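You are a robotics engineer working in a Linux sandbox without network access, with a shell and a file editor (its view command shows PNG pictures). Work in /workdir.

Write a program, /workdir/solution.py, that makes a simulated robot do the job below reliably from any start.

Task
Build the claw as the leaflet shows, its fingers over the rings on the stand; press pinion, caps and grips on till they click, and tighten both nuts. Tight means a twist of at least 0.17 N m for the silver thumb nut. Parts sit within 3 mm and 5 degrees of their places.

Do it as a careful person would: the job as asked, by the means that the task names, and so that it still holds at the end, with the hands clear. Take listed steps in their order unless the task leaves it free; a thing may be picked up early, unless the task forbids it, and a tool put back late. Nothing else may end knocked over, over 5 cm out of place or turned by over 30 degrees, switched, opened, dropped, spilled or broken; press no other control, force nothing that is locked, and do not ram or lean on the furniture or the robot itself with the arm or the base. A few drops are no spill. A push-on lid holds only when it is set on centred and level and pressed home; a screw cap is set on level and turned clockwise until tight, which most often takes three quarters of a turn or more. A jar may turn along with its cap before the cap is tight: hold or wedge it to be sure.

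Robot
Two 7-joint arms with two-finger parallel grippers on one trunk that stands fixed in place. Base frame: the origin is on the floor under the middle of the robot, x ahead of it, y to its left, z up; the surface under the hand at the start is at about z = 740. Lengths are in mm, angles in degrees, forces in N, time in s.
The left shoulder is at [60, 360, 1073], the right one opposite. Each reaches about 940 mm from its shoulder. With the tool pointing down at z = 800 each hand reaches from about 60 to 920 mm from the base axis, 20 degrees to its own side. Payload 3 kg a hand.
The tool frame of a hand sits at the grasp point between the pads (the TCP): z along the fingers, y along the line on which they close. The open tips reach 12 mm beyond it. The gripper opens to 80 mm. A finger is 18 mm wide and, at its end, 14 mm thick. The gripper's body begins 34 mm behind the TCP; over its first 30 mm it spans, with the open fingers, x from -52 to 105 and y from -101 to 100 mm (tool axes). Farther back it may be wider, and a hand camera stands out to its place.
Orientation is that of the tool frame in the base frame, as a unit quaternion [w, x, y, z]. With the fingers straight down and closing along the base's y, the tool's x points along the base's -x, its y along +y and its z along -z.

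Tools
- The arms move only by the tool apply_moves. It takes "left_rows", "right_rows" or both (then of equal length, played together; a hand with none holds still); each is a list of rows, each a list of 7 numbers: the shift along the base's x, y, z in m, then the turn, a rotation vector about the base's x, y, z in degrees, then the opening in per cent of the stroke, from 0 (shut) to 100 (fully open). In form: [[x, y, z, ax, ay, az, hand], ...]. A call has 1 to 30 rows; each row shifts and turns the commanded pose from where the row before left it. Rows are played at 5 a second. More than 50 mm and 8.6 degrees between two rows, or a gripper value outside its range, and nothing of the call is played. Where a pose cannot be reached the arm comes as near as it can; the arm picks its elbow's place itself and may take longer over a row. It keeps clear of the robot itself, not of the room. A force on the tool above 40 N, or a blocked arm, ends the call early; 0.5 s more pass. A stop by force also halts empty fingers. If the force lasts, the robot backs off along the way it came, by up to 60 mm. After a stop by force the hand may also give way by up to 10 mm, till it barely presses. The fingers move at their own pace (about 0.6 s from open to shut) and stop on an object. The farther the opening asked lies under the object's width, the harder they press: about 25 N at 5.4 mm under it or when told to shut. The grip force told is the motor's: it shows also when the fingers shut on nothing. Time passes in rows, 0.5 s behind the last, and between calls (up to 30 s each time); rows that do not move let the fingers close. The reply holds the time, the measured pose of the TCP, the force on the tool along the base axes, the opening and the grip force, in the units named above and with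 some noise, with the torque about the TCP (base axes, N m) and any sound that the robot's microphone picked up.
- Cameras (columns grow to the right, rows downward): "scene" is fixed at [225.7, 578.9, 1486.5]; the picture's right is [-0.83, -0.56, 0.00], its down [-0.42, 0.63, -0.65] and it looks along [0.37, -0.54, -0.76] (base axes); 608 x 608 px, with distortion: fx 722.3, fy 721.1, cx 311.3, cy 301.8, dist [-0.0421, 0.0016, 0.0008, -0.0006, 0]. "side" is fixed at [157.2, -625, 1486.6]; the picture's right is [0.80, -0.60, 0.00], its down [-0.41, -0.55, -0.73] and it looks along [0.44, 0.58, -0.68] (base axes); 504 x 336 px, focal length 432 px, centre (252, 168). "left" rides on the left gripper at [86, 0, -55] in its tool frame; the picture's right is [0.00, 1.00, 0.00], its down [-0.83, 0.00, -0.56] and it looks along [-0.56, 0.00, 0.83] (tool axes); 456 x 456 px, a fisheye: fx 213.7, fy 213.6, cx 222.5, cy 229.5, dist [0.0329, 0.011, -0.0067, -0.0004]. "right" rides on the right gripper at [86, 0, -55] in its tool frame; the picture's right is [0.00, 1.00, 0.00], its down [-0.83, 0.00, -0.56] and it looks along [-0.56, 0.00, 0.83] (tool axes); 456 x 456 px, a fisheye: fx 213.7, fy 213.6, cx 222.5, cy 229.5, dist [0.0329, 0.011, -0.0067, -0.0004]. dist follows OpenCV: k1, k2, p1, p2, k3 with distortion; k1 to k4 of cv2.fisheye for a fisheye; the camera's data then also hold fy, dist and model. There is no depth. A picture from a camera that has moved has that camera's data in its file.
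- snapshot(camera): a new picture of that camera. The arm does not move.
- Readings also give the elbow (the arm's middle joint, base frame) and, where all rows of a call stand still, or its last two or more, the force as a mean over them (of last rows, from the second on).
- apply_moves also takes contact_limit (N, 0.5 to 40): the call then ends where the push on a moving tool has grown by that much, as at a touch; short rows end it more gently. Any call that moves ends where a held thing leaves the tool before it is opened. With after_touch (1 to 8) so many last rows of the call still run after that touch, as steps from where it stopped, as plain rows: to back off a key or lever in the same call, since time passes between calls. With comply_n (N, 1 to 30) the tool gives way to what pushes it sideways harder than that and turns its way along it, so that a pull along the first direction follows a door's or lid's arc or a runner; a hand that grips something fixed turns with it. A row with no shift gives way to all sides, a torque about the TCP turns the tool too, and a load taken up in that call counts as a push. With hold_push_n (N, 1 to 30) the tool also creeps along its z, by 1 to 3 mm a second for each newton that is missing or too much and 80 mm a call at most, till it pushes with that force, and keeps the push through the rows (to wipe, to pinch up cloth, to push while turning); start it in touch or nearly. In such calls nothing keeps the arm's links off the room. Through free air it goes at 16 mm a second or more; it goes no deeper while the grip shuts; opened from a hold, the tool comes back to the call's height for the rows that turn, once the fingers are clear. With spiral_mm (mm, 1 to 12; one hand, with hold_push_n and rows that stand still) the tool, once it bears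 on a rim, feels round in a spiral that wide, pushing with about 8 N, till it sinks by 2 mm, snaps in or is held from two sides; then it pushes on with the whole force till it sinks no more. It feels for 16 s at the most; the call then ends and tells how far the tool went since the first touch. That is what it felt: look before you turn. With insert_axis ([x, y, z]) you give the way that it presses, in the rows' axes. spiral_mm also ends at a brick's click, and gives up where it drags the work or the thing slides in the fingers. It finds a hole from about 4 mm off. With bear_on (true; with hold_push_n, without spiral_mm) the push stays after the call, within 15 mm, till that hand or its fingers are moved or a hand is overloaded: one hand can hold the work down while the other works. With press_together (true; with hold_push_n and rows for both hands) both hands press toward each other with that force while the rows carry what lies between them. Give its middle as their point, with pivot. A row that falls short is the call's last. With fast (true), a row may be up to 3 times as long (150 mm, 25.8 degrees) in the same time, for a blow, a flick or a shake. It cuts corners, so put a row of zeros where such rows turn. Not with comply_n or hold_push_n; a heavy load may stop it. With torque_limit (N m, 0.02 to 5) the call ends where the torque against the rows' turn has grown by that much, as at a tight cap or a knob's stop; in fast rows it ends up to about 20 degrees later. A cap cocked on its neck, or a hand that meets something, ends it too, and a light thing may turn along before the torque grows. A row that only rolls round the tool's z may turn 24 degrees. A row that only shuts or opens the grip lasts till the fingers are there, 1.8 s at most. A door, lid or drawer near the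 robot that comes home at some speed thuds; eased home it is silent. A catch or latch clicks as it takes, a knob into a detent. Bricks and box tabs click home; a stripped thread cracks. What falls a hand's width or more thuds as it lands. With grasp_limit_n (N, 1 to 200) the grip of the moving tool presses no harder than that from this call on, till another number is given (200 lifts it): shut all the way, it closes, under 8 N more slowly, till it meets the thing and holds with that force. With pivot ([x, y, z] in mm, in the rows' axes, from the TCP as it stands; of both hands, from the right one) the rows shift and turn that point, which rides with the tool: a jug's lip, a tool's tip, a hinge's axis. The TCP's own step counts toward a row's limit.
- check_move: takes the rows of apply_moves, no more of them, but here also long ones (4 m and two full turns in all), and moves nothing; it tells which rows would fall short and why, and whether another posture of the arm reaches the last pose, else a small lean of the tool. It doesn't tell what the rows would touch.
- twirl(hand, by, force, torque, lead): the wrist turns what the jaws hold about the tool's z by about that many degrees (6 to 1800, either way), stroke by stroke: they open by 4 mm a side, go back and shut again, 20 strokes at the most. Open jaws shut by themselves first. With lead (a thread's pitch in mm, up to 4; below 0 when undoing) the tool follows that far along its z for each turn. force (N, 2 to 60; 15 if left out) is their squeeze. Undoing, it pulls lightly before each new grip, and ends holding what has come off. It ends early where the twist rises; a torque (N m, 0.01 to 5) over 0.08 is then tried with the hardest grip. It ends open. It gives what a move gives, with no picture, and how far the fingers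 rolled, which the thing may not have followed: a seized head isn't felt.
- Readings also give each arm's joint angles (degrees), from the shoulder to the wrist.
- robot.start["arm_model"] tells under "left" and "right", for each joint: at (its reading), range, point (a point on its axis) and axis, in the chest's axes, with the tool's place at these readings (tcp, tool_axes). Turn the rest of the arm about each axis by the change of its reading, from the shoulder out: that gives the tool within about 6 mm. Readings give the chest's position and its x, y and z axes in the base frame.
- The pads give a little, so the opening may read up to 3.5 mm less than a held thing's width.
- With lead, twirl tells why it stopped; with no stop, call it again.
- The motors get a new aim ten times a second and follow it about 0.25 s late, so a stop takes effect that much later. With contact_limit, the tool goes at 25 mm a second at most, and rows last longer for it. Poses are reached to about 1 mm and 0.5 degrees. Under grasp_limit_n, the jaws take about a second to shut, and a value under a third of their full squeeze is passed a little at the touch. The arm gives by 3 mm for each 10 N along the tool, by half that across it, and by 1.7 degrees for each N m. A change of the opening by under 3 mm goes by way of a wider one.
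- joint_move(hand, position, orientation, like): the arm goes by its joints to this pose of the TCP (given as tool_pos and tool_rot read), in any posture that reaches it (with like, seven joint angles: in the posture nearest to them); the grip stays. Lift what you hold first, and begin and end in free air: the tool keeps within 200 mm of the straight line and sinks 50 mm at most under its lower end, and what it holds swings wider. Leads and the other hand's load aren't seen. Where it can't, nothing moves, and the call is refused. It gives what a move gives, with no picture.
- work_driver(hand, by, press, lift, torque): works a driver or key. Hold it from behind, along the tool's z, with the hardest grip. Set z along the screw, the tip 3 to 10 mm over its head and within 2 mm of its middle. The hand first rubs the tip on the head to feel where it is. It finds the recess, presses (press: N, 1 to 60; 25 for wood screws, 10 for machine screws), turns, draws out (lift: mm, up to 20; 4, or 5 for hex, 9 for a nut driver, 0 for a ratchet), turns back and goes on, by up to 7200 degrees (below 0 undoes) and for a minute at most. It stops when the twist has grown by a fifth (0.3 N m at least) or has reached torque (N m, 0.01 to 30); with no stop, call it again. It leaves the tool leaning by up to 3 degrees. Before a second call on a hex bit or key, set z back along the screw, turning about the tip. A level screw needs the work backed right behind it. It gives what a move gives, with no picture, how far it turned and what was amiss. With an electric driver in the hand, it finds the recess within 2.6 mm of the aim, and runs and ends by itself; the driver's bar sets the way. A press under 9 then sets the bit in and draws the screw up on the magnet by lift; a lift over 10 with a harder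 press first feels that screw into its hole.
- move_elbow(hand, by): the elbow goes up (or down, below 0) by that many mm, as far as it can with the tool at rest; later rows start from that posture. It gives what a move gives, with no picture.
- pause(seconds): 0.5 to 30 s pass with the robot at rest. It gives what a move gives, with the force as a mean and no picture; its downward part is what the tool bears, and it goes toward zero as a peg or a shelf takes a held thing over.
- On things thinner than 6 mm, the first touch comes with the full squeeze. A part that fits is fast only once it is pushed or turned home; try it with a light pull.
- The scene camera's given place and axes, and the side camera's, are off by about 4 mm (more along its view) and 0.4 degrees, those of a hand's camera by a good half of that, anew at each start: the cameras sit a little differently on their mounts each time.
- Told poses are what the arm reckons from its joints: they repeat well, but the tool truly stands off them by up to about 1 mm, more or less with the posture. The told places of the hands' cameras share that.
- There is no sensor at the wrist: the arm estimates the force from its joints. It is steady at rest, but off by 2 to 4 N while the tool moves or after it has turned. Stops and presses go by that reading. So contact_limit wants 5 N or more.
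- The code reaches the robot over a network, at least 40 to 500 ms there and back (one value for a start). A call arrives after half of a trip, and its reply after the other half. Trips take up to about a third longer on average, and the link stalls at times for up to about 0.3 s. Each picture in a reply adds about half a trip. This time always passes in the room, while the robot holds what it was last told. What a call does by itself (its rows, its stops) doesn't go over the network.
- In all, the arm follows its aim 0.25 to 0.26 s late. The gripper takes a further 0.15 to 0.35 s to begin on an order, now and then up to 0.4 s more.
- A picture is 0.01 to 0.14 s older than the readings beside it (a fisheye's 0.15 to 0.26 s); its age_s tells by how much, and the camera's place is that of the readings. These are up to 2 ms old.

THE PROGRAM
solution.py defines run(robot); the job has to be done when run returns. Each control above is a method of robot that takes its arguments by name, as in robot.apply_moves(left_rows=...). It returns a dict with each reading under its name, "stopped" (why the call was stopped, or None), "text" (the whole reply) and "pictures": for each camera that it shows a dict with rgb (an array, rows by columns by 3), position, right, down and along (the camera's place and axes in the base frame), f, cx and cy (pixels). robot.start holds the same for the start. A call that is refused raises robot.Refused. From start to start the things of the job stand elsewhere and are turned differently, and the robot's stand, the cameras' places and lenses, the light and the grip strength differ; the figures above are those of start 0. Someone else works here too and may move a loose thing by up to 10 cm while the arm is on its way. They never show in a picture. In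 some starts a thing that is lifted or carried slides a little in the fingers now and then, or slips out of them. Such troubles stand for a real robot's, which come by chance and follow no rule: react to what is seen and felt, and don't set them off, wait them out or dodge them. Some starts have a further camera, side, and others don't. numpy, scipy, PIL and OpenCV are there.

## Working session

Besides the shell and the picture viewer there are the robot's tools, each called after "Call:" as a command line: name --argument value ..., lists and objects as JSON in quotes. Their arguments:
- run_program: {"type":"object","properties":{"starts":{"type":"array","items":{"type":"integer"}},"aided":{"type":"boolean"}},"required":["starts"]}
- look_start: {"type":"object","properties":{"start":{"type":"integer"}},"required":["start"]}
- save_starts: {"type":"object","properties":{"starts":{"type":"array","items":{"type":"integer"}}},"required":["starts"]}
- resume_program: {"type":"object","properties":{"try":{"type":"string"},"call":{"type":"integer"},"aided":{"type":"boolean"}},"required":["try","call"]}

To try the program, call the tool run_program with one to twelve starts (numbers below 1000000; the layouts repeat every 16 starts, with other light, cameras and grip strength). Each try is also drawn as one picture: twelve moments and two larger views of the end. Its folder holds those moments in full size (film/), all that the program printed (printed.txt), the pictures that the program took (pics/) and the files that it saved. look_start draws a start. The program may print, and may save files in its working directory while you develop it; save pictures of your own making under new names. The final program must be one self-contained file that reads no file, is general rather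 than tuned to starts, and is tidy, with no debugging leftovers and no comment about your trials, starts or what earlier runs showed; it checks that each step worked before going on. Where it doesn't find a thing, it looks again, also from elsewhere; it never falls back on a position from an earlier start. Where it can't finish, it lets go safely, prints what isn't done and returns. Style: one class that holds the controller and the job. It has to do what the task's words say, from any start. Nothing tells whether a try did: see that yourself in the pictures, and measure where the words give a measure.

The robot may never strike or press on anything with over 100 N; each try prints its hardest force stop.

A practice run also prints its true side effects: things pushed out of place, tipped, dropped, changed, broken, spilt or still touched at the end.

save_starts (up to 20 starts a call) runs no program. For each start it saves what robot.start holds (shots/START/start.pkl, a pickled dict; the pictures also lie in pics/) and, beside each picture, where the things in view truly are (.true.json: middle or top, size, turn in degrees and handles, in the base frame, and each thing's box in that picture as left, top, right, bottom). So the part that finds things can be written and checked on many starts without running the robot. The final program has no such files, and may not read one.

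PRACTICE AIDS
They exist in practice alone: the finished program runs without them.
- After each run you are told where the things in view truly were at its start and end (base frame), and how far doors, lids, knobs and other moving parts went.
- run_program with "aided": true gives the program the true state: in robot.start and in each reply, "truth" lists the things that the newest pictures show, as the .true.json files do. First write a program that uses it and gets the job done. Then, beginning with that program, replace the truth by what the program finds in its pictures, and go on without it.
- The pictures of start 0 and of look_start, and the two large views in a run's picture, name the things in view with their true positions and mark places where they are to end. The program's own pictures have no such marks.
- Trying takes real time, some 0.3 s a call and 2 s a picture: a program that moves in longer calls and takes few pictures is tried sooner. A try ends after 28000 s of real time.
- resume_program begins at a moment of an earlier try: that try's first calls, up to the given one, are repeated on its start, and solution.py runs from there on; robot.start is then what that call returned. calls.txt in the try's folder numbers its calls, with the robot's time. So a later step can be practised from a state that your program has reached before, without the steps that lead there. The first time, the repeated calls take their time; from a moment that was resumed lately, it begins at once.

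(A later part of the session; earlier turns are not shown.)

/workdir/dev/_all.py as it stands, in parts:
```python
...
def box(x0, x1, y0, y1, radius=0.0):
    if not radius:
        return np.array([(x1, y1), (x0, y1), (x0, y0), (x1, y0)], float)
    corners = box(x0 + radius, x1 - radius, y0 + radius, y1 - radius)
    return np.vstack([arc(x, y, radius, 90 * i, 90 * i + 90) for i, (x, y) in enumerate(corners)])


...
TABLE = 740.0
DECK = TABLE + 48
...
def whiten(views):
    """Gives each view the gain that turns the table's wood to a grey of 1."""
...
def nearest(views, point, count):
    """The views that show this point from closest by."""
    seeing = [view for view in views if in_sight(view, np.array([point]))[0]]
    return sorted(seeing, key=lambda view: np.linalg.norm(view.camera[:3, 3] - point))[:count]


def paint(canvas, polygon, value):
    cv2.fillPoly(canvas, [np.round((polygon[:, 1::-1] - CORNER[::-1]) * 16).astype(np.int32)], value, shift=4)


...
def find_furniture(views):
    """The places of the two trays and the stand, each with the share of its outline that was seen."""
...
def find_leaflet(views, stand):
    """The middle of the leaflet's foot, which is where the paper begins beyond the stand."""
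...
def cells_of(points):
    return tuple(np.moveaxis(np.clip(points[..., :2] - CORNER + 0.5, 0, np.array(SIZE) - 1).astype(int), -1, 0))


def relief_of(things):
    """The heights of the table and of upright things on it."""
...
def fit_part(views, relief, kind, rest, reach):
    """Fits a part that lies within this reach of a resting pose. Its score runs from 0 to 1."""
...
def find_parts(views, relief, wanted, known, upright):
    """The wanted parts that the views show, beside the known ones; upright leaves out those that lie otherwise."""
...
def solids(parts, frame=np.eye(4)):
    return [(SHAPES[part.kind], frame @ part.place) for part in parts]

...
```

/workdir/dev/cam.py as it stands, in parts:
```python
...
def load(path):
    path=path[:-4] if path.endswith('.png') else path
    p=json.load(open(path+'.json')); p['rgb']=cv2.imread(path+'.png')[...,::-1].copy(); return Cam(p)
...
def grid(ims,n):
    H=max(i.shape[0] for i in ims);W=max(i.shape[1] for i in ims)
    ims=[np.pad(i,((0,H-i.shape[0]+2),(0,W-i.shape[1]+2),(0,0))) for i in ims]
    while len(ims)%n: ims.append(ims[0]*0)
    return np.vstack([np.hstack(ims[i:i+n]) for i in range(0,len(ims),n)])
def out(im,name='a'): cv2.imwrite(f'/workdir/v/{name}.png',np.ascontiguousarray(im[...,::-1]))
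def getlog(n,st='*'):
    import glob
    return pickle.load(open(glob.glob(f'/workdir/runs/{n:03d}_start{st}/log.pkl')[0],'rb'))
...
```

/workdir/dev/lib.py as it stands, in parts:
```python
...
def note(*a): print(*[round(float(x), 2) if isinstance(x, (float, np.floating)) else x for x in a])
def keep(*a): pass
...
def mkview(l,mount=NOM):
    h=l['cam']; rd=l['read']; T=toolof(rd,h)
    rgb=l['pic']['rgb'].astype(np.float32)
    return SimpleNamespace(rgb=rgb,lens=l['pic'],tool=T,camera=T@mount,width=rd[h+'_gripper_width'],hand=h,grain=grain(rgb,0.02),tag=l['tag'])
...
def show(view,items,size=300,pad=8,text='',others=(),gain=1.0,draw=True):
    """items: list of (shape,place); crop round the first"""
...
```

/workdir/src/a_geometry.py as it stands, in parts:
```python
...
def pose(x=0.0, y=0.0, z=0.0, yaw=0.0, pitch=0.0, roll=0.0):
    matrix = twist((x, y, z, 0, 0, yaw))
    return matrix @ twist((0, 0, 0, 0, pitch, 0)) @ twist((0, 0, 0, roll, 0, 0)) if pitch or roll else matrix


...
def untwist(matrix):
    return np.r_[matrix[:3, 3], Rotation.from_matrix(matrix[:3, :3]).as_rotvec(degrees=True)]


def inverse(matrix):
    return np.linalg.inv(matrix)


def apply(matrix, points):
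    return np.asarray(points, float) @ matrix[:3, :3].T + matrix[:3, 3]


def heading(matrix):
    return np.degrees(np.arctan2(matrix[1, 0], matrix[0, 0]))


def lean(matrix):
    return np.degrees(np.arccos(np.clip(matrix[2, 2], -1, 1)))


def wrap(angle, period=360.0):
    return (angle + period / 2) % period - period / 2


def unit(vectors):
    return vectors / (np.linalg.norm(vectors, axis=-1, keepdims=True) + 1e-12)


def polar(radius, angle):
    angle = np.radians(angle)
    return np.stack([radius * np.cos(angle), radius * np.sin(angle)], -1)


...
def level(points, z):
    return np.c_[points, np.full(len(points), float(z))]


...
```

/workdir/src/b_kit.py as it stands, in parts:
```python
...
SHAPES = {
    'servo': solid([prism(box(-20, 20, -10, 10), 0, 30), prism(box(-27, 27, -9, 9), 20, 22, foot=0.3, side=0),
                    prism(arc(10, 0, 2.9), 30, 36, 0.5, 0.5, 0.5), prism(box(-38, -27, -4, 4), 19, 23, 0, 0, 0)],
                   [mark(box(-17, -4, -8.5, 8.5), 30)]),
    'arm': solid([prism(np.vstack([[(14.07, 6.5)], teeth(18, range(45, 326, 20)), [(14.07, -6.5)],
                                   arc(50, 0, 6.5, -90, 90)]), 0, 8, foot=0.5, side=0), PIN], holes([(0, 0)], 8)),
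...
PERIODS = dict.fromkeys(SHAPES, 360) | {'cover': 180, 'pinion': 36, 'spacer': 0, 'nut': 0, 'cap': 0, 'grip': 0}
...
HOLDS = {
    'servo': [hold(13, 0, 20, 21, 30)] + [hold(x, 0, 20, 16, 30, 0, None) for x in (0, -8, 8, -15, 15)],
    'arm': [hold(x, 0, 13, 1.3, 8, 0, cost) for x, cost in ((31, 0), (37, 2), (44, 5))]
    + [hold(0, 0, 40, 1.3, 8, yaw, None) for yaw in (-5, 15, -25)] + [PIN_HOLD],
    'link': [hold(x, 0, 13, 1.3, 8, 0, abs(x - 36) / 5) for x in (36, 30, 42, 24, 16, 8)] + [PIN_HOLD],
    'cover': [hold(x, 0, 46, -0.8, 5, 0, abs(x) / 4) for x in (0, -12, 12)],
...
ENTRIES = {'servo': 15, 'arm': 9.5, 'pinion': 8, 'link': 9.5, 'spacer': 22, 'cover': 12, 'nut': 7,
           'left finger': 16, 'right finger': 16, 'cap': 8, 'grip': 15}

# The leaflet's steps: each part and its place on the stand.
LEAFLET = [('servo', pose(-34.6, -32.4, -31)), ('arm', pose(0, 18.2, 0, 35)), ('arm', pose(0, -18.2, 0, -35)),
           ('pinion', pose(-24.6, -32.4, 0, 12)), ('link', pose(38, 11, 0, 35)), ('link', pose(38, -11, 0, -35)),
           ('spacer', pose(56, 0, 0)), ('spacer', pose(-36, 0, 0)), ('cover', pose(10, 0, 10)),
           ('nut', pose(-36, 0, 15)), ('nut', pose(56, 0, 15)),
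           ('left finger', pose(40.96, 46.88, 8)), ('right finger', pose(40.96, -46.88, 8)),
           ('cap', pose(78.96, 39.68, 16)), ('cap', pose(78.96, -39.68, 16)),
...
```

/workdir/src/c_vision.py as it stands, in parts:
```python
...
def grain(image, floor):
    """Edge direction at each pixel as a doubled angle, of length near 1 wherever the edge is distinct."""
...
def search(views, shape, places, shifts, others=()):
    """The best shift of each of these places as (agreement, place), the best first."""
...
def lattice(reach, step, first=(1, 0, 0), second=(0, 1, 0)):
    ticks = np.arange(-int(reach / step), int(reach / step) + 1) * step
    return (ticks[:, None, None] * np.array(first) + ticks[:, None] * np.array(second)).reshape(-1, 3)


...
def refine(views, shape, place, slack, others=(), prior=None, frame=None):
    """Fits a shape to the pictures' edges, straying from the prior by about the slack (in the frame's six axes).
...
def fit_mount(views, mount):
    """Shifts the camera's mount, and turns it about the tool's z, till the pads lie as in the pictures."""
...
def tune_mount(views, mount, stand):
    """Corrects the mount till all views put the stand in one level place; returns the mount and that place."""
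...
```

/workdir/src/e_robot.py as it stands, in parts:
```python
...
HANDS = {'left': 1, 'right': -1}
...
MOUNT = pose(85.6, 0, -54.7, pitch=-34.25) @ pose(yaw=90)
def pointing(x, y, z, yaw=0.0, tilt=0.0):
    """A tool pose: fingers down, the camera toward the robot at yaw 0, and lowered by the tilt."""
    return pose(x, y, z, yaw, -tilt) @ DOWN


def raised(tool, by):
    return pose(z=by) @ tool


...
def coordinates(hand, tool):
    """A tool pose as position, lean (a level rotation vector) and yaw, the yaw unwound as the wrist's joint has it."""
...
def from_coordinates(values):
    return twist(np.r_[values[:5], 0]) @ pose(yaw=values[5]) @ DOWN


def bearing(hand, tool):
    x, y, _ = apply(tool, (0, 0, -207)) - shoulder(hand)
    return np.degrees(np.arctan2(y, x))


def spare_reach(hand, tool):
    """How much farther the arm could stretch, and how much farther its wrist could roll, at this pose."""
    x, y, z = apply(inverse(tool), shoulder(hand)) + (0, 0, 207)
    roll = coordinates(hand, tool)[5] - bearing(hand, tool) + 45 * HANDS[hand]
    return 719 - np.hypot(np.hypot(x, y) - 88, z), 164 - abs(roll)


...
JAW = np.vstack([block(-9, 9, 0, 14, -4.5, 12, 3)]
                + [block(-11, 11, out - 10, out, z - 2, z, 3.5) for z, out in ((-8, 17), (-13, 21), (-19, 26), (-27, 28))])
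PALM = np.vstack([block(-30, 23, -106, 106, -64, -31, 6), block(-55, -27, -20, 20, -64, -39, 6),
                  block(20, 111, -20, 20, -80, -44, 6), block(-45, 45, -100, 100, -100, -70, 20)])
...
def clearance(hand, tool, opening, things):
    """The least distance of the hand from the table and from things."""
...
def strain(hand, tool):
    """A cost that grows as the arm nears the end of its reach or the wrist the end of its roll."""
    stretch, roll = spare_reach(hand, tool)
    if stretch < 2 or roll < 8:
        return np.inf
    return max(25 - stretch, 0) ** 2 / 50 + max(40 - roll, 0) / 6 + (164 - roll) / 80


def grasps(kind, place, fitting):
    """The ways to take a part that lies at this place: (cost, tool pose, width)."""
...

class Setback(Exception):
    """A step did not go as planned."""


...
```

```bash
cd /workdir && python - <<'E'
def sub(f,a,b):
    s=open(f).read(); assert s.count(a)==1,(f,a); open(f,'w').write(s.replace(a,b))
B,R='src/b_kit.py','src/e_robot.py'
sub(B,"\n# The leaflet's steps","""# How far a part that is in place may shift and turn, and the parts whose play moves the place of another.
PLAY = dict.fromkeys(HOLDS, (0.5, 0.5)) | {'arm': (0.15, 4), 'link': (0.15, 4), 'pinion': (0.3, 4), 'servo': (0.4, 1),
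                                           'left finger': (2, 1.5), 'right finger': (2, 1.5)}
SUPPORTS = {'arm': ['arm'], 'pinion': ['servo', 'arm'], 'left finger': ['arm', 'link'], 'right finger': ['arm', 'link'],
            'cap': ['left finger', 'right finger'], 'grip': ['left finger', 'right finger']}
PRESSED = 'pinion', 'cap', 'grip'

# The leaflet's steps""")
s=open(R).read()
s=s[:s.index("class Setback")]
s=s.replace("""    if stretch < 2 or roll < 8:
        return np.inf
    return max(25 - stretch, 0) ** 2 / 50 + max(40 - roll, 0) / 6 + (164 - roll) / 80
""","""    across = -tool[1, 3] * HANDS[hand]
    if stretch < 2 or roll < 8 or across > 220:
        return np.inf
    return max(25 - stretch, 0) ** 2 / 50 + max(40 - roll, 0) / 6 + (164 - roll) / 80 + max(across - 60, 0) / 30


def in_reach(hand, tool):
    \"\"\"The pose drawn toward the shoulder as far as the arm needs it.\"\"\"
    return pose(*polar(min(spare_reach(hand, tool)[0] - 15, 0), bearing(hand, tool))) @ tool
""")
s+='''def room(hand, tool, width, things):
    """The cost and the opening with which the jaws are clear of things round a part of this width."""
    for cost, margin in ((0, 10), (2, 6), (5, 3.4)):
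        least = clearance(hand, tool, width + margin + 1, things)
        if least > 0.9:
            return cost, width + margin
        if least < -3:
            break
    return np.inf, None


def plan_carry(part, goals, around, there, focus):
    """The cheapest way to take a part from among the things around it and, with goals, to set it at one of them."""
    best = SimpleNamespace(cost=np.inf)
    for (own, tool, width), hand in product(sorted(grasps(part.kind, part.place, bool(goals)), key=lambda item: item[0]), HANDS):
        if own >= best.cost:
            break
        cost = own + strain(hand, tool)
        if cost >= best.cost:
            continue
        grasp = inverse(part.place) @ tool
        extra, opening = room(hand, tool, width, around)
        plan = SimpleNamespace(part=part, hand=hand, grasp=grasp, width=width, opening=opening, release=width + 10)
        if not goals:
            plan.cost = cost + extra + min(lean(pointing(0, 0, 0, 0, tilt) @ inverse(grasp)) for tilt in range(-45, 26, 5))
            best = min(best, plan, key=lambda item: item.cost)
        for turn, goal in goals.items() if cost + extra < best.cost else ():
            end = goal @ grasp
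            total = cost + extra + strain(hand, end) + np.linalg.norm((end @ MOUNT)[:2, 3] - focus[:2]) / 60
            if total < best.cost:
                more, release = room(hand, end, width, there)
                if total + more < best.cost:
                    best = SimpleNamespace(**vars(plan) | dict(cost=total + more, turn=turn, release=release))
    return best


def plan_rest(hand, kind, held, opening, spot, yaw):
    """The tool pose that lays a held part on the table at this spot, as upright as it can and at about this yaw."""
    points = apply(held, SHAPES[kind].points)
    hull = np.vstack([points, JAW + (0, opening / 2, 1), PALM])
    found = []
    for turn, tilt in product(range(0, 360, 15), np.arange(-50, 51, 2.5)):
        tool = pointing(0, 0, 0, turn, tilt)
        x, y, _ = spot - apply(tool @ held, SHAPES[kind].centre)
        tool = pose(x, y, TABLE - apply(tool, hull)[:, 2].min()) @ tool
        fall = apply(tool, points)[:, 2].min() - TABLE
        askew = abs(wrap(heading(tool @ held) - yaw, max(PERIODS[kind], 1)))
        found.append((lean(tool @ held) + 2 * fall + askew / 20 + strain(hand, tool), tool))
    return min(found, key=lambda item: item[0])[1]


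'''
open(R,'w').write(s)
E
cat > src/f_job.py <<'E'
# ---------------------------------------------------------------- the job

TRANSIT = DECK + 75
NUT_TORQUE = 0.25
# Where the left hand stops to look at the table, with the right one 480 mm beside it.
SWEEPS = [[(505, 360), (645, 360), (780, 360), (780, 120), (645, 120), (505, 120)],
          [(x, y) for y, row in ((0, 1), (240, -1), (480, 1)) for x in (430, 575, 720)[::row]]]


class Setback(Exception):
    """A step did not go as planned."""


class ClawBuilder:
    """Drives the two arms and builds the claw with them."""

    def __init__(self, robot):
        self.robot = robot
        self.readings = dict(robot.start)
        self.mount = dict.fromkeys(HANDS, MOUNT)
        self.offset = dict.fromkeys(HANDS, np.zeros(3))
        self.opening = {hand: self.width(hand) for hand in HANDS}
        self.wood = {}
        self.stand = self.leaflet = self.carry = None
        self.trays, self.loose, self.built = [], [], []

    # ------------------------------------------------------------ readings and moves

    def call(self, control, **arguments):
        try:
            reply = getattr(self.robot, control)(**arguments)
        except self.robot.Refused as refusal:
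            raise Setback(f'{control} was refused: {refusal}') from refusal
        self.readings.update(reply)
        return reply

    def tool(self, hand):
        matrix = pose(*self.readings[hand + '_tool_pos'] + self.offset[hand])
        matrix[:3, :3] = Rotation.from_quat(np.roll(self.readings[hand + '_tool_rot'], -1)).as_matrix()
        return matrix

    def width(self, hand):
        return self.readings[hand + '_gripper_width']

    def force(self, hand):
        return np.array(self.readings[hand + '_wrist_force'])

    def row(self, hand, shift=(0, 0, 0), turn=(0, 0, 0)):
        return np.r_[np.divide(shift, 1000), turn, np.clip(self.opening[hand] / 0.8, 0, 100)].tolist()

    def rows(self, hand, here, goal, step=45.0):
        """Rows that lead the tool from one pose to another, and one that lets it come to rest."""
        start, end, rows = coordinates(hand, here), coordinates(hand, goal), []
        count = int(max(np.linalg.norm((end - start)[:3]) / step, np.linalg.norm((end - start)[3:]) / 8)) + 1
        for values in np.linspace(start, end, count + 1)[1:]:
            there = from_coordinates(values)
            turn = untwist(there @ inverse(here))[3:]
            parts = int(np.linalg.norm(turn) / 8.55) + 1
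            rows += [self.row(hand, (there - here)[:3, 3] / parts, turn / parts)] * parts
            here = there
        return rows + [self.row(hand)]

    def play(self, rows, **options):
        """Plays each hand's rows together; only a stop at a limit that was asked for is no setback."""
        count = max(map(len, rows.values()))
        rows = {hand + '_rows': own + [self.row(hand)] * (count - len(own)) for hand, own in rows.items()}
        for first in range(0, count, 30):
            reply = self.call('apply_moves', **{name: own[first:first + 30] for name, own in rows.items()}, **options)
            if reply['stopped']:
                if 'as much as was asked' not in reply['stopped']:
                    raise Setback(reply['stopped'])
                break
        return reply

    def move(self, hand, *goals, step=45.0, rest=2, **options):
        rows = [row for here, goal in zip((self.tool(hand),) + goals, goals) for row in self.rows(hand, here, goal, step)]
        return self.play({hand: rows + [self.row(hand)] * rest}, **options)

    def sink(self, hand, goal, step=2.5):
        """Lowers the tool to the goal, or till it bears on something; returns how far it stays above the goal."""
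        while True:
            before = self.tool(hand)[2, 3]
            stopped = self.move(hand, goal, step=step, rest=1, contact_limit=14)['stopped']
            above = self.tool(hand)[2, 3] - goal[2, 3]
            if not stopped or above < 1 or before - self.tool(hand)[2, 3] < 1:
                return above
            goal = raised(self.tool(hand), -above)

    def jaws(self, hand, opening):
        self.opening[hand] = opening
        self.play({hand: [self.row(hand)] * 2})

    def travel(self, hand, goal):
        """Goes over all things on the table to the goal, once the other hand has made room."""
        self.park(*HANDS.keys() - {hand})
        self.move(hand, *self.way(hand, goal))
        miss = untwist(inverse(goal) @ self.tool(hand))
        if np.abs(miss).max() > 4:
            raise Setback(f'the {hand} hand fell short of its goal')

    def way(self, hand, goal):
        up, over = (raised(tool, max(TRANSIT - tool[2, 3], 0)) for tool in (self.tool(hand), goal))
        between = map(from_coordinates, np.linspace(coordinates(hand, up), coordinates(hand, over), 16))
        if self.leaflet and min(clearance(hand, raised(tool, -20), 80, [self.leaflet]) for tool in between) < 5:
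            return [up] + [pose(min(self.leaflet[1][0, 3] - 110 - tool[0, 3], 0)) @ tool for tool in (up, over)] + [over, goal]
        return [up, over, goal]

    def park(self, hand):
        goal = pointing(480, 410 * HANDS[hand], 1000)
        if np.linalg.norm((goal - self.tool(hand))[:3, 3]) > 60:
            self.move(hand, *self.way(hand, goal)[:-1], rest=0)

    # ------------------------------------------------------------ looking

    def look(self, hand):
        lens = self.call('snapshot', camera=hand)['pictures'][hand]
        rgb, tool = lens['rgb'].astype(np.float32), self.tool(hand)
        return SimpleNamespace(rgb=rgb, grain=grain(rgb, 0.02), lens=lens, hand=hand, tool=tool,
                               camera=tool @ self.mount[hand], width=self.width(hand), wood=self.wood.get(hand))

    def sweep(self, stops):
        """Pictures of the whole table from both hands."""
        views = []
        self.opening = dict.fromkeys(HANDS, 80)
        for hand in HANDS:
            self.park(hand)
        for x, y in stops:
            goals = {'left': pointing(x, y, TABLE + 195), 'right': pointing(x, y - 480, TABLE + 195)}
            self.play({hand: self.rows(hand, self.tool(hand), goals[hand]) + [self.row(hand)] * 2 for hand in HANDS})
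            views += [self.look(hand) for hand in HANDS]
        return views

    def calibrate(self, hand, views):
        """Finds the camera's mount from the jaws and from the stand seen from three sides; corrects the views."""
        close = []
        for yaw in (0, -80, -160):
            self.travel(hand, in_reach(hand, self.stand @ pointing(55 + yaw / 3, 0, 76, yaw * HANDS[hand])))
            close.append(self.look(hand))
        mount = self.mount[hand]
        for _ in range(2):
            mount, stand = tune_mount(close, fit_mount(views + close, mount), self.stand)
        if hand == 'left':
            self.stand = raised(stand, DECK - stand[2, 3])
        self.mount[hand], self.offset[hand] = mount, (self.stand - stand)[:3, 3]
        note('mount', hand, untwist(inverse(MOUNT) @ mount), 'offset', self.offset[hand], 'vs pads', untwist(mount @ inverse(fit_mount(views + close, mount))))
        for view in views:
            view.tool = pose(*self.offset[hand]) @ view.tool
            view.camera = view.tool @ mount

    def survey(self):
        """Calibrates both cameras and finds everything on the table."""
        views = self.sweep(SWEEPS[0])
        whiten(views)
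        own = {hand: [view for view in views if view.hand == hand] for hand in HANDS}
        for hand in HANDS:
            self.mount[hand], self.wood[hand] = fit_mount(own[hand], MOUNT), own[hand][0].wood
        for view in views:
            view.camera = view.tool @ self.mount[view.hand]
        self.stand = find_furniture(views)['stand'][0]
        for hand in HANDS:
            self.calibrate(hand, own[hand])
        self.trays = [(SHAPES[kind], place) for kind, (place, _) in find_furniture(views).items() if kind != 'stand']
        self.leaflet = SHAPES['leaflet'], find_leaflet(views, self.stand) @ pose(roll=90)
        keep('setup', (self.mount, self.offset, self.wood, self.stand, [place for _, place in self.trays], self.leaflet[1]))
        self.take_stock(views, True)

    def work(self, but=None):
        """The stand and the parts on it."""
        return [(SHAPES['stand'], self.stand)] + solids([part for part in self.built if part is not but], self.stand)

    def relief(self, parts=()):
        relief = relief_of(self.trays + self.work() + solids(parts))
        paint(relief, apply(self.leaflet[1] @ pose(roll=-90), level(box(0, 400, -215, 215), 0)), TABLE + 250)
        return relief

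    def take_stock(self, views, upright):
        """Adds to the known loose parts the missing ones that these views show."""
        wanted = Counter(kind for kind, _ in LEAFLET[len(self.built):]) - Counter(part.kind for part in self.loose)
        found = find_parts(views, self.relief(), wanted, self.loose, upright)
        note('stock', sum(wanted.values()), len(found), [f'{part.kind} {part.place[0, 3]:.0f},{part.place[1, 3]:.0f} {part.score:.2f} L{lean(part.place):.0f}' for part in found if len(found) < 5 or part.score < 0.3 or lean(part.place) > 1])
        self.loose += found

    def find(self, kind):
        """The loose parts of this kind; where none is known, it looks over the table again."""
        for stops in SWEEPS + [None]:
            parts = [part for part in self.loose if part.kind == kind]
            if parts:
                return parts
            if stops:
                self.take_stock(self.sweep(stops), False)
        raise Setback(f'no {kind} is to be seen')

    def see_loose(self, part, view, reach):
        """Finds the exact place of a loose part; one that has gone is forgotten and looked for round about."""
        rest = [other for other in self.loose if other is not part]
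        seen = fit_part([view], self.relief(), part.kind, part.rest, reach)
        note('  loose', untwist(inverse(part.place) @ seen.place), seen.score)
        keep('loose', (part.kind, seen.place, seen.score))
        if seen.score < (0.2 if part.kind == 'pinion' else 0.27):
            self.loose = rest
            self.look_round(view.hand, part.place[:3, 3])
            raise Setback(f'the {part.kind} is not where it was seen')
        part.place, part.rest = seen.place, seen.rest

    def look_round(self, hand, point):
        """Looks for missing parts near a point."""
        self.opening[hand], views = 80, []
        for x, y in ((70, -35), (20, 35)):
            self.travel(hand, in_reach(hand, pointing(min(point[0] + x, 780), point[1] + y, TABLE + 180)))
            views.append(self.look(hand))
        self.take_stock(views, False)

    def see_held(self, view):
        """Finds where the carried part sits in the fingers."""
        carry = self.carry
        shape, place = SHAPES[carry.part.kind], view.tool @ carry.held
        if carry.part.kind == 'pinion':
            place = search([view], shape, [place @ pose(yaw=yaw) for yaw in range(-8, 9)], lattice(0, 1))[0][1]
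        seen, share = refine([view], shape, place, (0.6, 0.3, 0.3, 0.3, 0.3, 1), frame=view.tool)
        moved = untwist(inverse(view.tool) @ seen @ inverse(carry.held))
        note('  held', moved, share, 'w', view.width)
        keep('held', (carry.part.kind, place, seen, share))
        if share < 0.22 or np.abs(moved[:5]).max() > 1.5:
            raise Setback(f'the {carry.part.kind} has shifted in the fingers')
        return inverse(view.tool) @ seen

    def see_stand(self, view, others):
        shape, others = SHAPES['stand'], self.work()[1:] + others
        for places in ([self.stand], [self.stand @ pose(x, y, 0, yaw) for x, y, yaw in product((-9, 0, 9), (-9, 0, 9), range(-6, 7))]):
            place = search([view], shape, places, lattice(4.5, 0.5), others)[0][1]
            place, share = refine([view], shape, place, (2, 2, 0.3, 0, 0, 1), others, raised(place, DECK - place[2, 3]))
            note('  stand', untwist(inverse(self.stand) @ place)[[0, 1, 5]], 'z', place[2, 3] - DECK, share)
            if share > 0.35:
                self.stand = place
                keep('stand', place)
                return
        raise Setback('the stand is not where it was')

    def see_built(self, view, part, others):
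        """Finds how a part on the stand lies within its play; returns the share of its outline that was seen."""
        (shift, turn), shape, place = PLAY[part.kind], SHAPES[part.kind], self.stand @ part.place
        others = self.work(part)[1:] + others
        places = [place @ pose(yaw=yaw) for yaw in np.arange(-3 * turn, 3 * turn + 0.1, 0.75)]
        start = search([view], shape, places, lattice(3 * shift, 0.5), others)[0][1]
        seen, share = refine([view], shape, start, (shift, shift, 0, 0, 0, turn), others, place)
        if share > 0.2:
            part.place = inverse(self.stand) @ seen
        note('  built', part.kind, untwist(inverse(self.stand @ part.seat) @ seen)[[0, 1, 5]], share)
        keep('built', (part.kind, seen, share))
        return share

    # ------------------------------------------------------------ carrying

    def plan(self, part, seat=None):
        """The best way to carry a part to its seat or, without one, just to take it."""
        period = PERIODS[part.kind] or 15
        goals = {} if seat is None else {turn: self.stand @ seat @ pose(yaw=turn) for turn in range(0, 360, period)}
        there = self.work() + [self.leaflet]
        near = [other for other in self.loose if np.linalg.norm((other.place - part.place)[:3, 3]) < 260]
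        return plan_carry(part, goals, there + self.trays + solids(near), there, apply(self.stand, (60, 0, 0)))

    def pick(self, plan):
        hand, part = plan.hand, plan.part
        note('pick', part.kind, hand, 'cost', plan.cost, 'at', part.place[:3, 3].round(), 'grasp', plan.grasp[:3, 3].round(1), 'tool', coordinates(hand, part.place @ plan.grasp)[3:].round(), 'open', plan.opening - plan.width, plan.release - plan.width)
        self.opening[hand] = plan.opening
        self.travel(hand, raised(part.place @ plan.grasp, 65))
        self.see_loose(part, self.look(hand), 6)
        self.move(hand, raised(part.place @ plan.grasp, 22), step=20)
        self.see_loose(part, self.look(hand), 2)
        goal = part.place @ plan.grasp
        if self.sink(hand, goal, 5) > 3:
            raise Setback(f'the fingers met something beside the {part.kind}')
        self.jaws(hand, 0)
        x, _, z = (inverse(self.tool(hand)) @ goal)[:3, 3]
        note('  shut', untwist(inverse(self.tool(hand)) @ goal), 'w', self.width(hand), self.force(hand))
        if abs(self.width(hand) + 1 - plan.width) > 2.5:
            raise Setback(f'the fingers did not shut on the {part.kind}')
        self.loose = [other for other in self.loose if other is not part]
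        self.carry, plan.held = plan, pose(x, 0, z) @ inverse(plan.grasp)
        keep('shutview', self.look(hand).tool)
        self.move(hand, raised(self.tool(hand), 25), step=10, rest=0)

    def let_go(self):
        """Opens the jaws and lifts them clear."""
        carry, self.carry = self.carry, None
        self.jaws(carry.hand, carry.release)
        self.move(carry.hand, raised(self.tool(carry.hand), 12), raised(self.tool(carry.hand), 45), step=12)

    def free_spot(self, kind):
        """A spot of bare table within both hands' reach that has room for this part and the hand."""
        relief = self.relief(self.loose)
        radius = np.linalg.norm((SHAPES[kind].points - SHAPES[kind].centre)[:, :2], axis=1).max()
        spots = level(np.mgrid[390:601:5, -300:301:5].reshape(2, -1).T, TABLE)
        bare, low = (ndimage.distance_transform_edt(relief < TABLE + rise)[cells_of(spots)] for rise in (1, 30))
        away = np.linalg.norm(spots - (470, 20 * HANDS[self.carry.hand], TABLE), axis=1)
        scores = np.minimum(bare - radius, 35) + np.minimum(low - radius, 120) / 2 - away / 20
        return spots[np.where(spots[:, 1] * HANDS[self.carry.hand] > -150, scores, -np.inf).argmax()]

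    def put_down(self):
        """Lays the carried part on a free spot, from where it can be taken anew."""
        hand, part, held = self.carry.hand, self.carry.part, self.carry.held
        seat = next(seat for kind, seat in LEAFLET[len(self.built):] if kind == part.kind)
        goal = plan_rest(hand, part.kind, held, self.carry.width, self.free_spot(part.kind), heading(self.stand @ seat))
        self.travel(hand, raised(goal, 20))
        above = self.sink(hand, goal, 4)
        note('put down', (goal @ held)[:3, 3].round(), 'lean', lean(goal @ held), 'above', above)
        self.let_go()
        part.place = part.rest = pose(*(goal @ held)[:2, 3], TABLE, heading(goal @ held))
        part.tries += 1
        self.loose.append(part)

    # ------------------------------------------------------------ fitting

    def aim(self, kind, seat):
        """The seat as the play of the parts under and beside it has left it."""
        side = {part.kind.split()[-1]: part for part in self.built if part.seat[1, 3] * seat[1, 3] > 0}
        moved = {name: part.place @ inverse(part.seat) for name, part in side.items()}
        if kind == 'arm' and self.built[-1].kind == 'arm':
            return pose(*seat[:3, 3], (heading(seat) - heading(self.built[-1].place)) / 2)
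        if kind == 'pinion':
            return pose(*apply(moved['servo'], seat[:3, 3]), heading(seat) - 1.8 * heading(moved['arm']))
        if kind in ('cap', 'grip'):
            return moved['finger'] @ seat
        if 'finger' in kind:
            due = np.array([apply(side[name].seat, (50, 0, 0)) for name in ('arm', 'link')])
            pins = np.array([apply(side[name].place, (50, 0, 0)) for name in ('arm', 'link')])
            turn = np.degrees(np.cross(unit(due[1] - due[0]), unit(pins[1] - pins[0]))[2])
            return pose(*pins.mean(0), turn) @ pose(*-due.mean(0)) @ seat
        return seat

    def insert(self, seat):
        """Lines the carried part up with its seat and lowers it; returns the tool pose at which it is home."""
        hand, kind, turn = self.carry.hand, self.carry.part.kind, pose(yaw=self.carry.turn)
        entry = ENTRIES[kind] - DROPS.get(kind, 0)
        self.travel(hand, raised(self.stand @ self.aim(kind, seat) @ turn @ inverse(self.carry.held), entry + 20))
        view = self.look(hand)
        held = self.see_held(view)
        others = [(SHAPES[kind], view.tool @ held)]
        self.see_stand(view, others)
        for part in self.built:
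            if part.kind in SUPPORTS.get(kind, ()) and (kind == 'arm' or part.seat[1, 3] * seat[1, 3] > 0):
                self.see_built(view, part, others)
        place = self.stand @ self.aim(kind, seat) @ turn
        ahead, aside = unit((place @ inverse(held))[:3, :2].T * (1, 1, 0))
        self.move(hand, raised(place @ inverse(held), entry + 8), step=5)
        note('  over8', untwist(inverse(place) @ self.tool(hand) @ held))
        for forth, across, yaw in FEELS:
            home = pose(*forth * ahead + across * aside) @ place @ pose(yaw=yaw * TURNS.get(kind, 0)) @ inverse(held)
            self.move(hand, raised(home, entry + 2), step=3)
            note('  over2', untwist(inverse(place) @ self.tool(hand) @ held), self.force(hand))
            above = self.sink(hand, raised(home, entry - 4), 2)
            note('  entry', untwist(inverse(place) @ self.tool(hand) @ held), 'above', above, self.force(hand))
            if above < 1.5:
                self.sink(hand, raised(self.tool(hand), home[2, 3] - 1 - self.tool(hand)[2, 3] + above))
                note('  down ', untwist(inverse(place) @ self.tool(hand) @ held), self.force(hand))
                keep('downview', (self.look(hand).tool, held, place))
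                if self.tool(hand)[2, 3] - home[2, 3] < (2.5 if kind not in PRESSED + ('nut',) else 6):
                    return home
            elif kind == 'nut':
                return home
            self.move(hand, raised(self.tool(hand), home[2, 3] + entry + 8 - self.tool(hand)[2, 3]), step=5)
            self.see_held(self.look(hand))
        raise Setback(f'the {kind} does not go onto its place')

    def press(self, home):
        """Pushes the carried part on, harder and harder, till it clicks."""
        hand = self.carry.hand
        aim = home[2, 3] - 1
        for _ in range(7):
            aim -= 1.5
            reply = self.play({hand: [self.row(hand, (0, 0, -1.5)), self.row(hand)]})
            note('  press', (self.tool(hand) - home)[:3, 3], 'cmd', aim - home[2, 3], self.force(hand), [line for line in reply['text'].splitlines() if 'click' in line or 'sound' in line])
            clicked = 'click' in reply['text']
            if clicked or self.force(hand)[2] > 32:
                break
        self.play({hand: [self.row(hand, (0, 0, (self.tool(hand)[2, 3] - aim) / 2))] * 2})
        note('  PRESSED', clicked)

    def tighten(self):
        """Screws the carried nut down till it is tight."""
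        hand = self.carry.hand
        for _ in range(3):
            reply = self.call('twirl', hand=hand, by=720, force=TWIRL[0], torque=NUT_TORQUE, lead=TWIRL[1])
            note('  twirl', TWIRL, (inverse(self.stand) @ self.tool(hand))[:3, 3], 'w', self.width(hand), self.force(hand), [line for line in reply['text'].splitlines() if not line.startswith(('left', 'right', 'chest', 'time'))])
            keep('twirlview', self.look(hand).tool)
            if reply['stopped']:
                break

    def add(self, kind, seat):
        """Puts one part in its place, and checks that it sits there."""
        part = min(self.find(kind), key=lambda part: np.linalg.norm((self.stand @ seat - part.place)[:3, 3]))
        release = raised(seat, DROPS.get(kind, 0))
        plan = self.plan(part, release) if lean(part.place) < 4 else SimpleNamespace(cost=np.inf)
        while plan.cost > (1e3 if part.tries else 25):
            note('relocate', plan.cost)
            plan = self.plan(part)
            if plan.cost == np.inf or part.tries > 5:
                raise Setback(f'there is no way to take the {kind}')
            self.pick(plan)
            self.put_down()
            plan = self.plan(part, release)
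        self.pick(plan)
        home = self.insert(release)
        if kind in PRESSED:
            self.press(home)
        if kind == 'nut':
            self.tighten()
        self.let_go()
        part.seat, part.place = seat, self.aim(kind, seat)
        self.built.append(part)
        view = self.look(plan.hand)
        self.see_stand(view, [])
        self.see_built(view, part, [])

    def draw_near(self):
        """Draws the stand closer by its rear stud where no hand could stand upright over the front one."""
        hand = 'left' if self.stand[1, 3] > 0 else 'right'
        missing = 25 - spare_reach(hand, self.stand @ pointing(56, 0, 30))[0]
        if missing > 10:
            self.opening[hand] = 20
            self.travel(hand, self.stand @ pointing(-36, 0, 50, -90 * HANDS[hand]))
            self.see_stand(self.look(hand), [])
            self.sink(hand, self.stand @ pointing(-36, 0, 15, -90 * HANDS[hand]), 5)
            self.jaws(hand, 0)
            shift = pose(*-min(1.2 * missing, 40) * self.stand[:3, 0])
            self.move(hand, shift @ self.tool(hand), step=4)
            note('drawn', shift[:3, 3], self.force(hand))
            self.stand = shift @ self.stand
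            self.jaws(hand, 20)
            self.move(hand, raised(self.tool(hand), 45), step=15)
            self.see_stand(self.look(hand), [])

    def recover(self):
        """Frees the hand after a setback, and looks for a part that it has lost."""
        if self.carry:
            hand = self.carry.hand
            if self.width(hand) > 2.5:
                self.put_down()
            else:
                self.carry = None
                self.look_round(hand, self.tool(hand)[:3, 3])

    def build(self):
        self.survey()
        self.draw_near()
        setbacks = 0
        while len(self.built) < len(LEAFLET) and setbacks < 6:
            kind, seat = LEAFLET[len(self.built)]
            try:
                self.recover()
                note('=====', len(self.built), kind)
                self.add(kind, seat)
                setbacks = 0
            except Setback as setback:
                note('SETBACK', setback)
                setbacks += 1
        for hand in HANDS:
            self.park(hand)
        print('built', len(self.built))


def run(robot):
    ClawBuilder(robot).build()
E
python - <<'E'
f='/workdir/src/b_kit.py'; s=open(f).read()
s=s.replace("PRESSED = 'pinion', 'cap', 'grip'\n","""PRESSED = 'pinion', 'cap', 'grip'
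# A spacer is let go this far above its place, since the fingers have no room beside it there.
DROPS = {'spacer': 4.5}
# Where a part that does not go on is tried next: ahead of the aim, beside it, and turned by so many of its steps.
FEELS = [(0, 0, 0), (0.9, 0, 1), (-0.9, 0, -1), (0, 0.8, -0.5), (0, -0.8, 0.5)]
TURNS = {'pinion': 6, 'arm': 1.5}
""")
open(f,'w').write(s)
E
cat > dev/t3.py <<'E'
from lib import *
FF=pickle.load(open('ff.pkl','rb')); PP=pickle.load(open('pp.pkl','rb'))
for st in [int(a) for a in sys.argv[1:]]:
    b=ClawBuilder.__new__(ClawBuilder); F,Lf=FF[st]
    b.stand=F['stand'][0]; b.trays=[(SHAPES[k],F[k][0]) for k in F if k!='stand']; b.leaflet=SHAPES['leaflet'],Lf@pose(roll=90); b.loose=list(PP[st]); b.built=[]
    if st==10: b.stand=b.stand@pose(-40)
    t=time.time(); o=[]
    for kind,seat in LEAFLET:
        part=min(b.find(kind),key=lambda p:np.linalg.norm((b.stand@seat-p.place)[:3,3])); t1=time.time()
        p=b.plan(part,raised(seat,DROPS.get(kind,0))) if lean(part.place)<4 else SimpleNamespace(cost=np.inf)
        def d(p): return f"{p.cost:.0f}"+(f"{p.hand[0]} t{180-lean(p.grasp):.0f} o{p.opening-p.width:.0f}/{p.release-p.width:.0f}" if p.cost<np.inf else '')
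        s=f"{kind[:6]} {d(p)}".replace(' t0','').replace(' o10/10','')
        if p.cost>25: s+=' REL '+d(b.plan(part))
        if time.time()-t1>4: s+=f' ({time.time()-t1:.0f}s)'
        o.append(s); b.loose=[x for x in b.loose if x is not part]; part.seat=part.place=seat; b.built.append(part)
    print(st,f'{time.time()-t:.0f}s',' | '.join(o),flush=True)
E
cd dev; export OMP_NUM_THREADS=1 OPENBLAS_NUM_THREADS=1; (python t3.py 0 1 2 3 4 5 > /tmp/a.txt 2>&1 &  python t3.py 6 7 8 9 10 11 > /tmp/b.txt 2>&1; wait); cat /tmp/a.txt /tmp/b.txt
```

```text
0 19s servo inf REL 1r t0 o10/10 | arm 6l o10/6 | arm 6l o10/6 | pinion 2r | link 4r | link 18l t15 | spacer 2r | spacer 2r | cover 3r | nut 2l | nut 2r | left f 3l | right  12l t15 | cap 1r | cap 2r | cap 1r | cap 2r | grip 7r t5 (6s) | grip 10r t15 (5s)
1 19s servo inf REL 0r t0 o10/10 | arm 9l o10/6 | arm 4l o10/6 | pinion 2r | link 5r | link 5l | spacer 3r t5 | spacer 15r t25 | cover 3r | nut 2r | nut 2r | left f inf REL 14l t0 o3/10 (6s) | right  4l | cap 1r | cap 1l | cap 1r | cap 2r | grip 5r t10 | grip 3r t5
2 30s servo inf REL inf | arm 8l o10/6 | arm 5l o10/6 | pinion 2r | link 4l | link 3l | spacer 3r | spacer 2r | cover 3r | nut 2r | nut 2r | left f 3l | right  5l t5 | cap 7r t5 (4s) | cap 13l t25 (14s) | cap 2r | cap 2r | grip 2l | grip 4r t5
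3 22s servo inf REL 0r t0 o10/10 | arm 6l o10/6 | arm 6l o10/6 | pinion 2r | link 4l | link 5l | spacer 3r t5 | spacer 2r | cover 3r | nut 2r | nut 2r | left f 3l | right  7l t5 | cap 1r | cap inf REL 31r t5 o10/10 (15s) | cap 1r | cap 2r | grip 1r | grip 1r
4 30s servo inf REL 0r t0 o10/10 | arm 6l o10/6 | arm 12l o10/6 | pinion 2r | link 5l | link inf REL 13l t10 o10/10 (9s) | spacer 3r t5 | spacer 15r t25 (4s) | cover 3r | nut 2r | nut 2r | left f 3l | right  5r | cap 1r | cap 2r | cap 1r | cap inf REL inf (9s) | grip 5l t10 | grip 2r
5 18s servo inf REL 0l t0 o10/10 | arm 5l o10/6 | arm 12l o10/6 | pinion 7r t10 | link 6r | link 4l | spacer 2r | spacer 2r | cover 3r | nut 6r | nut inf REL 5r t23 o10/10 | left f inf REL 6l t0 o10/10 | right  inf REL 23l t0 o10/10 (4s) | cap 1r | cap 2r | cap 2r | cap 2r | grip 3l t5 | grip 4r t5
6 35s servo inf REL 1r t0 o10/10 | arm 6l o10/6 | arm 4l o10/6 | pinion 1l | link 4l | link 4l | spacer inf REL inf (15s) | spacer 2r | cover 3r | nut 2r | nut 2r | left f inf REL 6l t0 o10/10 (5s) | right  3l | cap 2l | cap 2r | cap 2r | cap 2r | grip 7l t5 (4s) | grip 4l t10
7 14s servo inf REL 1r t0 o10/10 | arm 6l o10/6 | arm 10l o10/6 | pinion 2r | link 4l | link 5l | spacer 3r | spacer 2l | cover 3r | nut 5r | nut inf REL 8r t27 o10/10 | left f 3l | right  3l | cap 2l | cap 2r | cap 5r t10 | cap 3r | grip 2l | grip 3r t5
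8 53s servo inf REL 0r t0 o10/10 | arm 7l o10/6 | arm 5l o10/6 | pinion 2r | link 6l t5 | link 3l | spacer 2l | spacer 2r | cover 3r | nut 1r | nut 4r t5 | left f 6l | right  inf REL 5l t0 o10/10 | cap 16r t20 (4s) | cap 7l t5 (7s) | cap 7r t10 | cap 2r | grip 26r t30 REL 2r t5 o10/10 (23s) | grip 15r t25 (9s)
9 25s servo inf REL 0r t0 o10/10 | arm 6l o10/6 | arm 8r o10/6 | pinion 2r | link 4l | link 6l t5 | spacer inf REL inf (4s) | spacer 2r | cover 3r | nut 1r | nut 2r | left f 8l | right  46l t35 o3/10 REL 7l t5 o10/10 | cap 3r t5 | cap 2r | cap 1r | cap 9r t15 | grip 10r t20 (5s) | grip 7r t15 (5s)
10 41s servo inf REL 28r t25 o10/10 | arm 6l o10/6 | arm 11l o10/6 | pinion 15l t25 | link inf REL 1l t0 o10/10 (7s) | link 8l t10 | spacer 5r t10 | spacer 2r | cover 3r | nut 2l | nut 5r t5 | left f 18l | right  14l t15 | cap 4l t5 | cap 6r t10 | cap 6r t10 | cap 2r | grip 11l t20 (7s) | grip 20r t30 (16s)
11 43s servo inf REL 0r t0 o10/10 | arm 6l o10/6 | arm 12l o10/6 | pinion 2r | link 5l | link 7l t5 | spacer inf REL inf (8s) | spacer 2r | cover 3r | nut 2r | nut 2r | left f 4l | right  9l t15 | cap 10r t20 (9s) | cap 2r | cap 1r | cap 2r | grip 14r t25 (11s) | grip 10r t15 (8s)
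```

```bash
cd /workdir/dev; export OMP_NUM_THREADS=1 OPENBLAS_NUM_THREADS=1; cat > q.py <<'E'
from lib import *
FF=pickle.load(open('ff.pkl','rb')); PP=pickle.load(open('pp.pkl','rb')); M6=pickle.load(open('mm6.pkl','rb'))
ims=[]
for st,kind in ((2,'servo'),(4,'cap'),(6,'spacer'),(9,'spacer'),(11,'spacer'),(3,'cap')):
    F,Lf=FF[st]; S=F['stand'][0]
    for p in PP[st]:
        if p.kind==kind: print(st,kind,p.place[:3,3].round(),'stand frame',(inverse(S)@p.place)[:2,3].round(),'leaflet',(inverse(Lf)@p.place)[:2,3].round(),round(heading(p.place)))
    V=[mkview(l,pose(.3,0,-1.5)@M6[st,l['cam']]) for l in getlog(6,st)]
    p=min([p for p in PP[st] if p.kind==kind],key=lambda p:(np.abs((inverse(S)@p.place)[:2,3]-(45,0))-(121,76)).max())
    v=nearest(V,p.place[:3,3],1)[0]; ims.append(show(v,[(SHAPES[kind],p.place)],330,70,f'{st} {kind}'))
out(grid(ims,3),'a')
E
python q.py
```

```text
2 servo [ 896. -220.  740.] stand frame [ 268. -259.] leaflet [  67. -306.] -11
4 cap [455. -92. 740.] stand frame [-173.  -23.] leaflet [-372.  -49.] 0
4 cap [ 726. -233.  744.] stand frame [  97. -167.] leaflet [-100. -190.] -1
4 cap [ 507. -290.  740.] stand frame [-123. -222.] leaflet [-319. -247.] -2
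4 cap [ 890. -293.  740.] stand frame [ 260. -229.] leaflet [  64. -250.] 2
6 spacer [ 571. -317.  740.] stand frame [-100. -347.] leaflet [-295. -358.] 0
6 spacer [790. 138. 740.] stand frame [137.  99.] leaflet [-56.  86.] 0
9 spacer [ 740. -366.  740.] stand frame [  64. -357.] leaflet [-148. -356.] 0
9 spacer [868. -79. 740.] stand frame [192. -70.] leaflet [-23. -68.] 1
11 spacer [546. -23. 740.] stand frame [-142.  -21.] leaflet [-345.   33.] 1
11 spacer [ 841. -102.  740.] stand frame [ 152. -101.] leaflet [-50. -43.] 0
3 cap [ 730. -210.  744.] stand frame [  87. -165.] leaflet [-112. -150.] 3
3 cap [ 807. -157.  740.] stand frame [ 167. -118.] leaflet [-35. -96.] -2
3 cap [ 631. -161.  740.] stand frame [  -8. -109.] leaflet [-211. -101.] 1
3 cap [ 515. -294.  740.] stand frame [-133. -235.] leaflet [-326. -236.] 1
```

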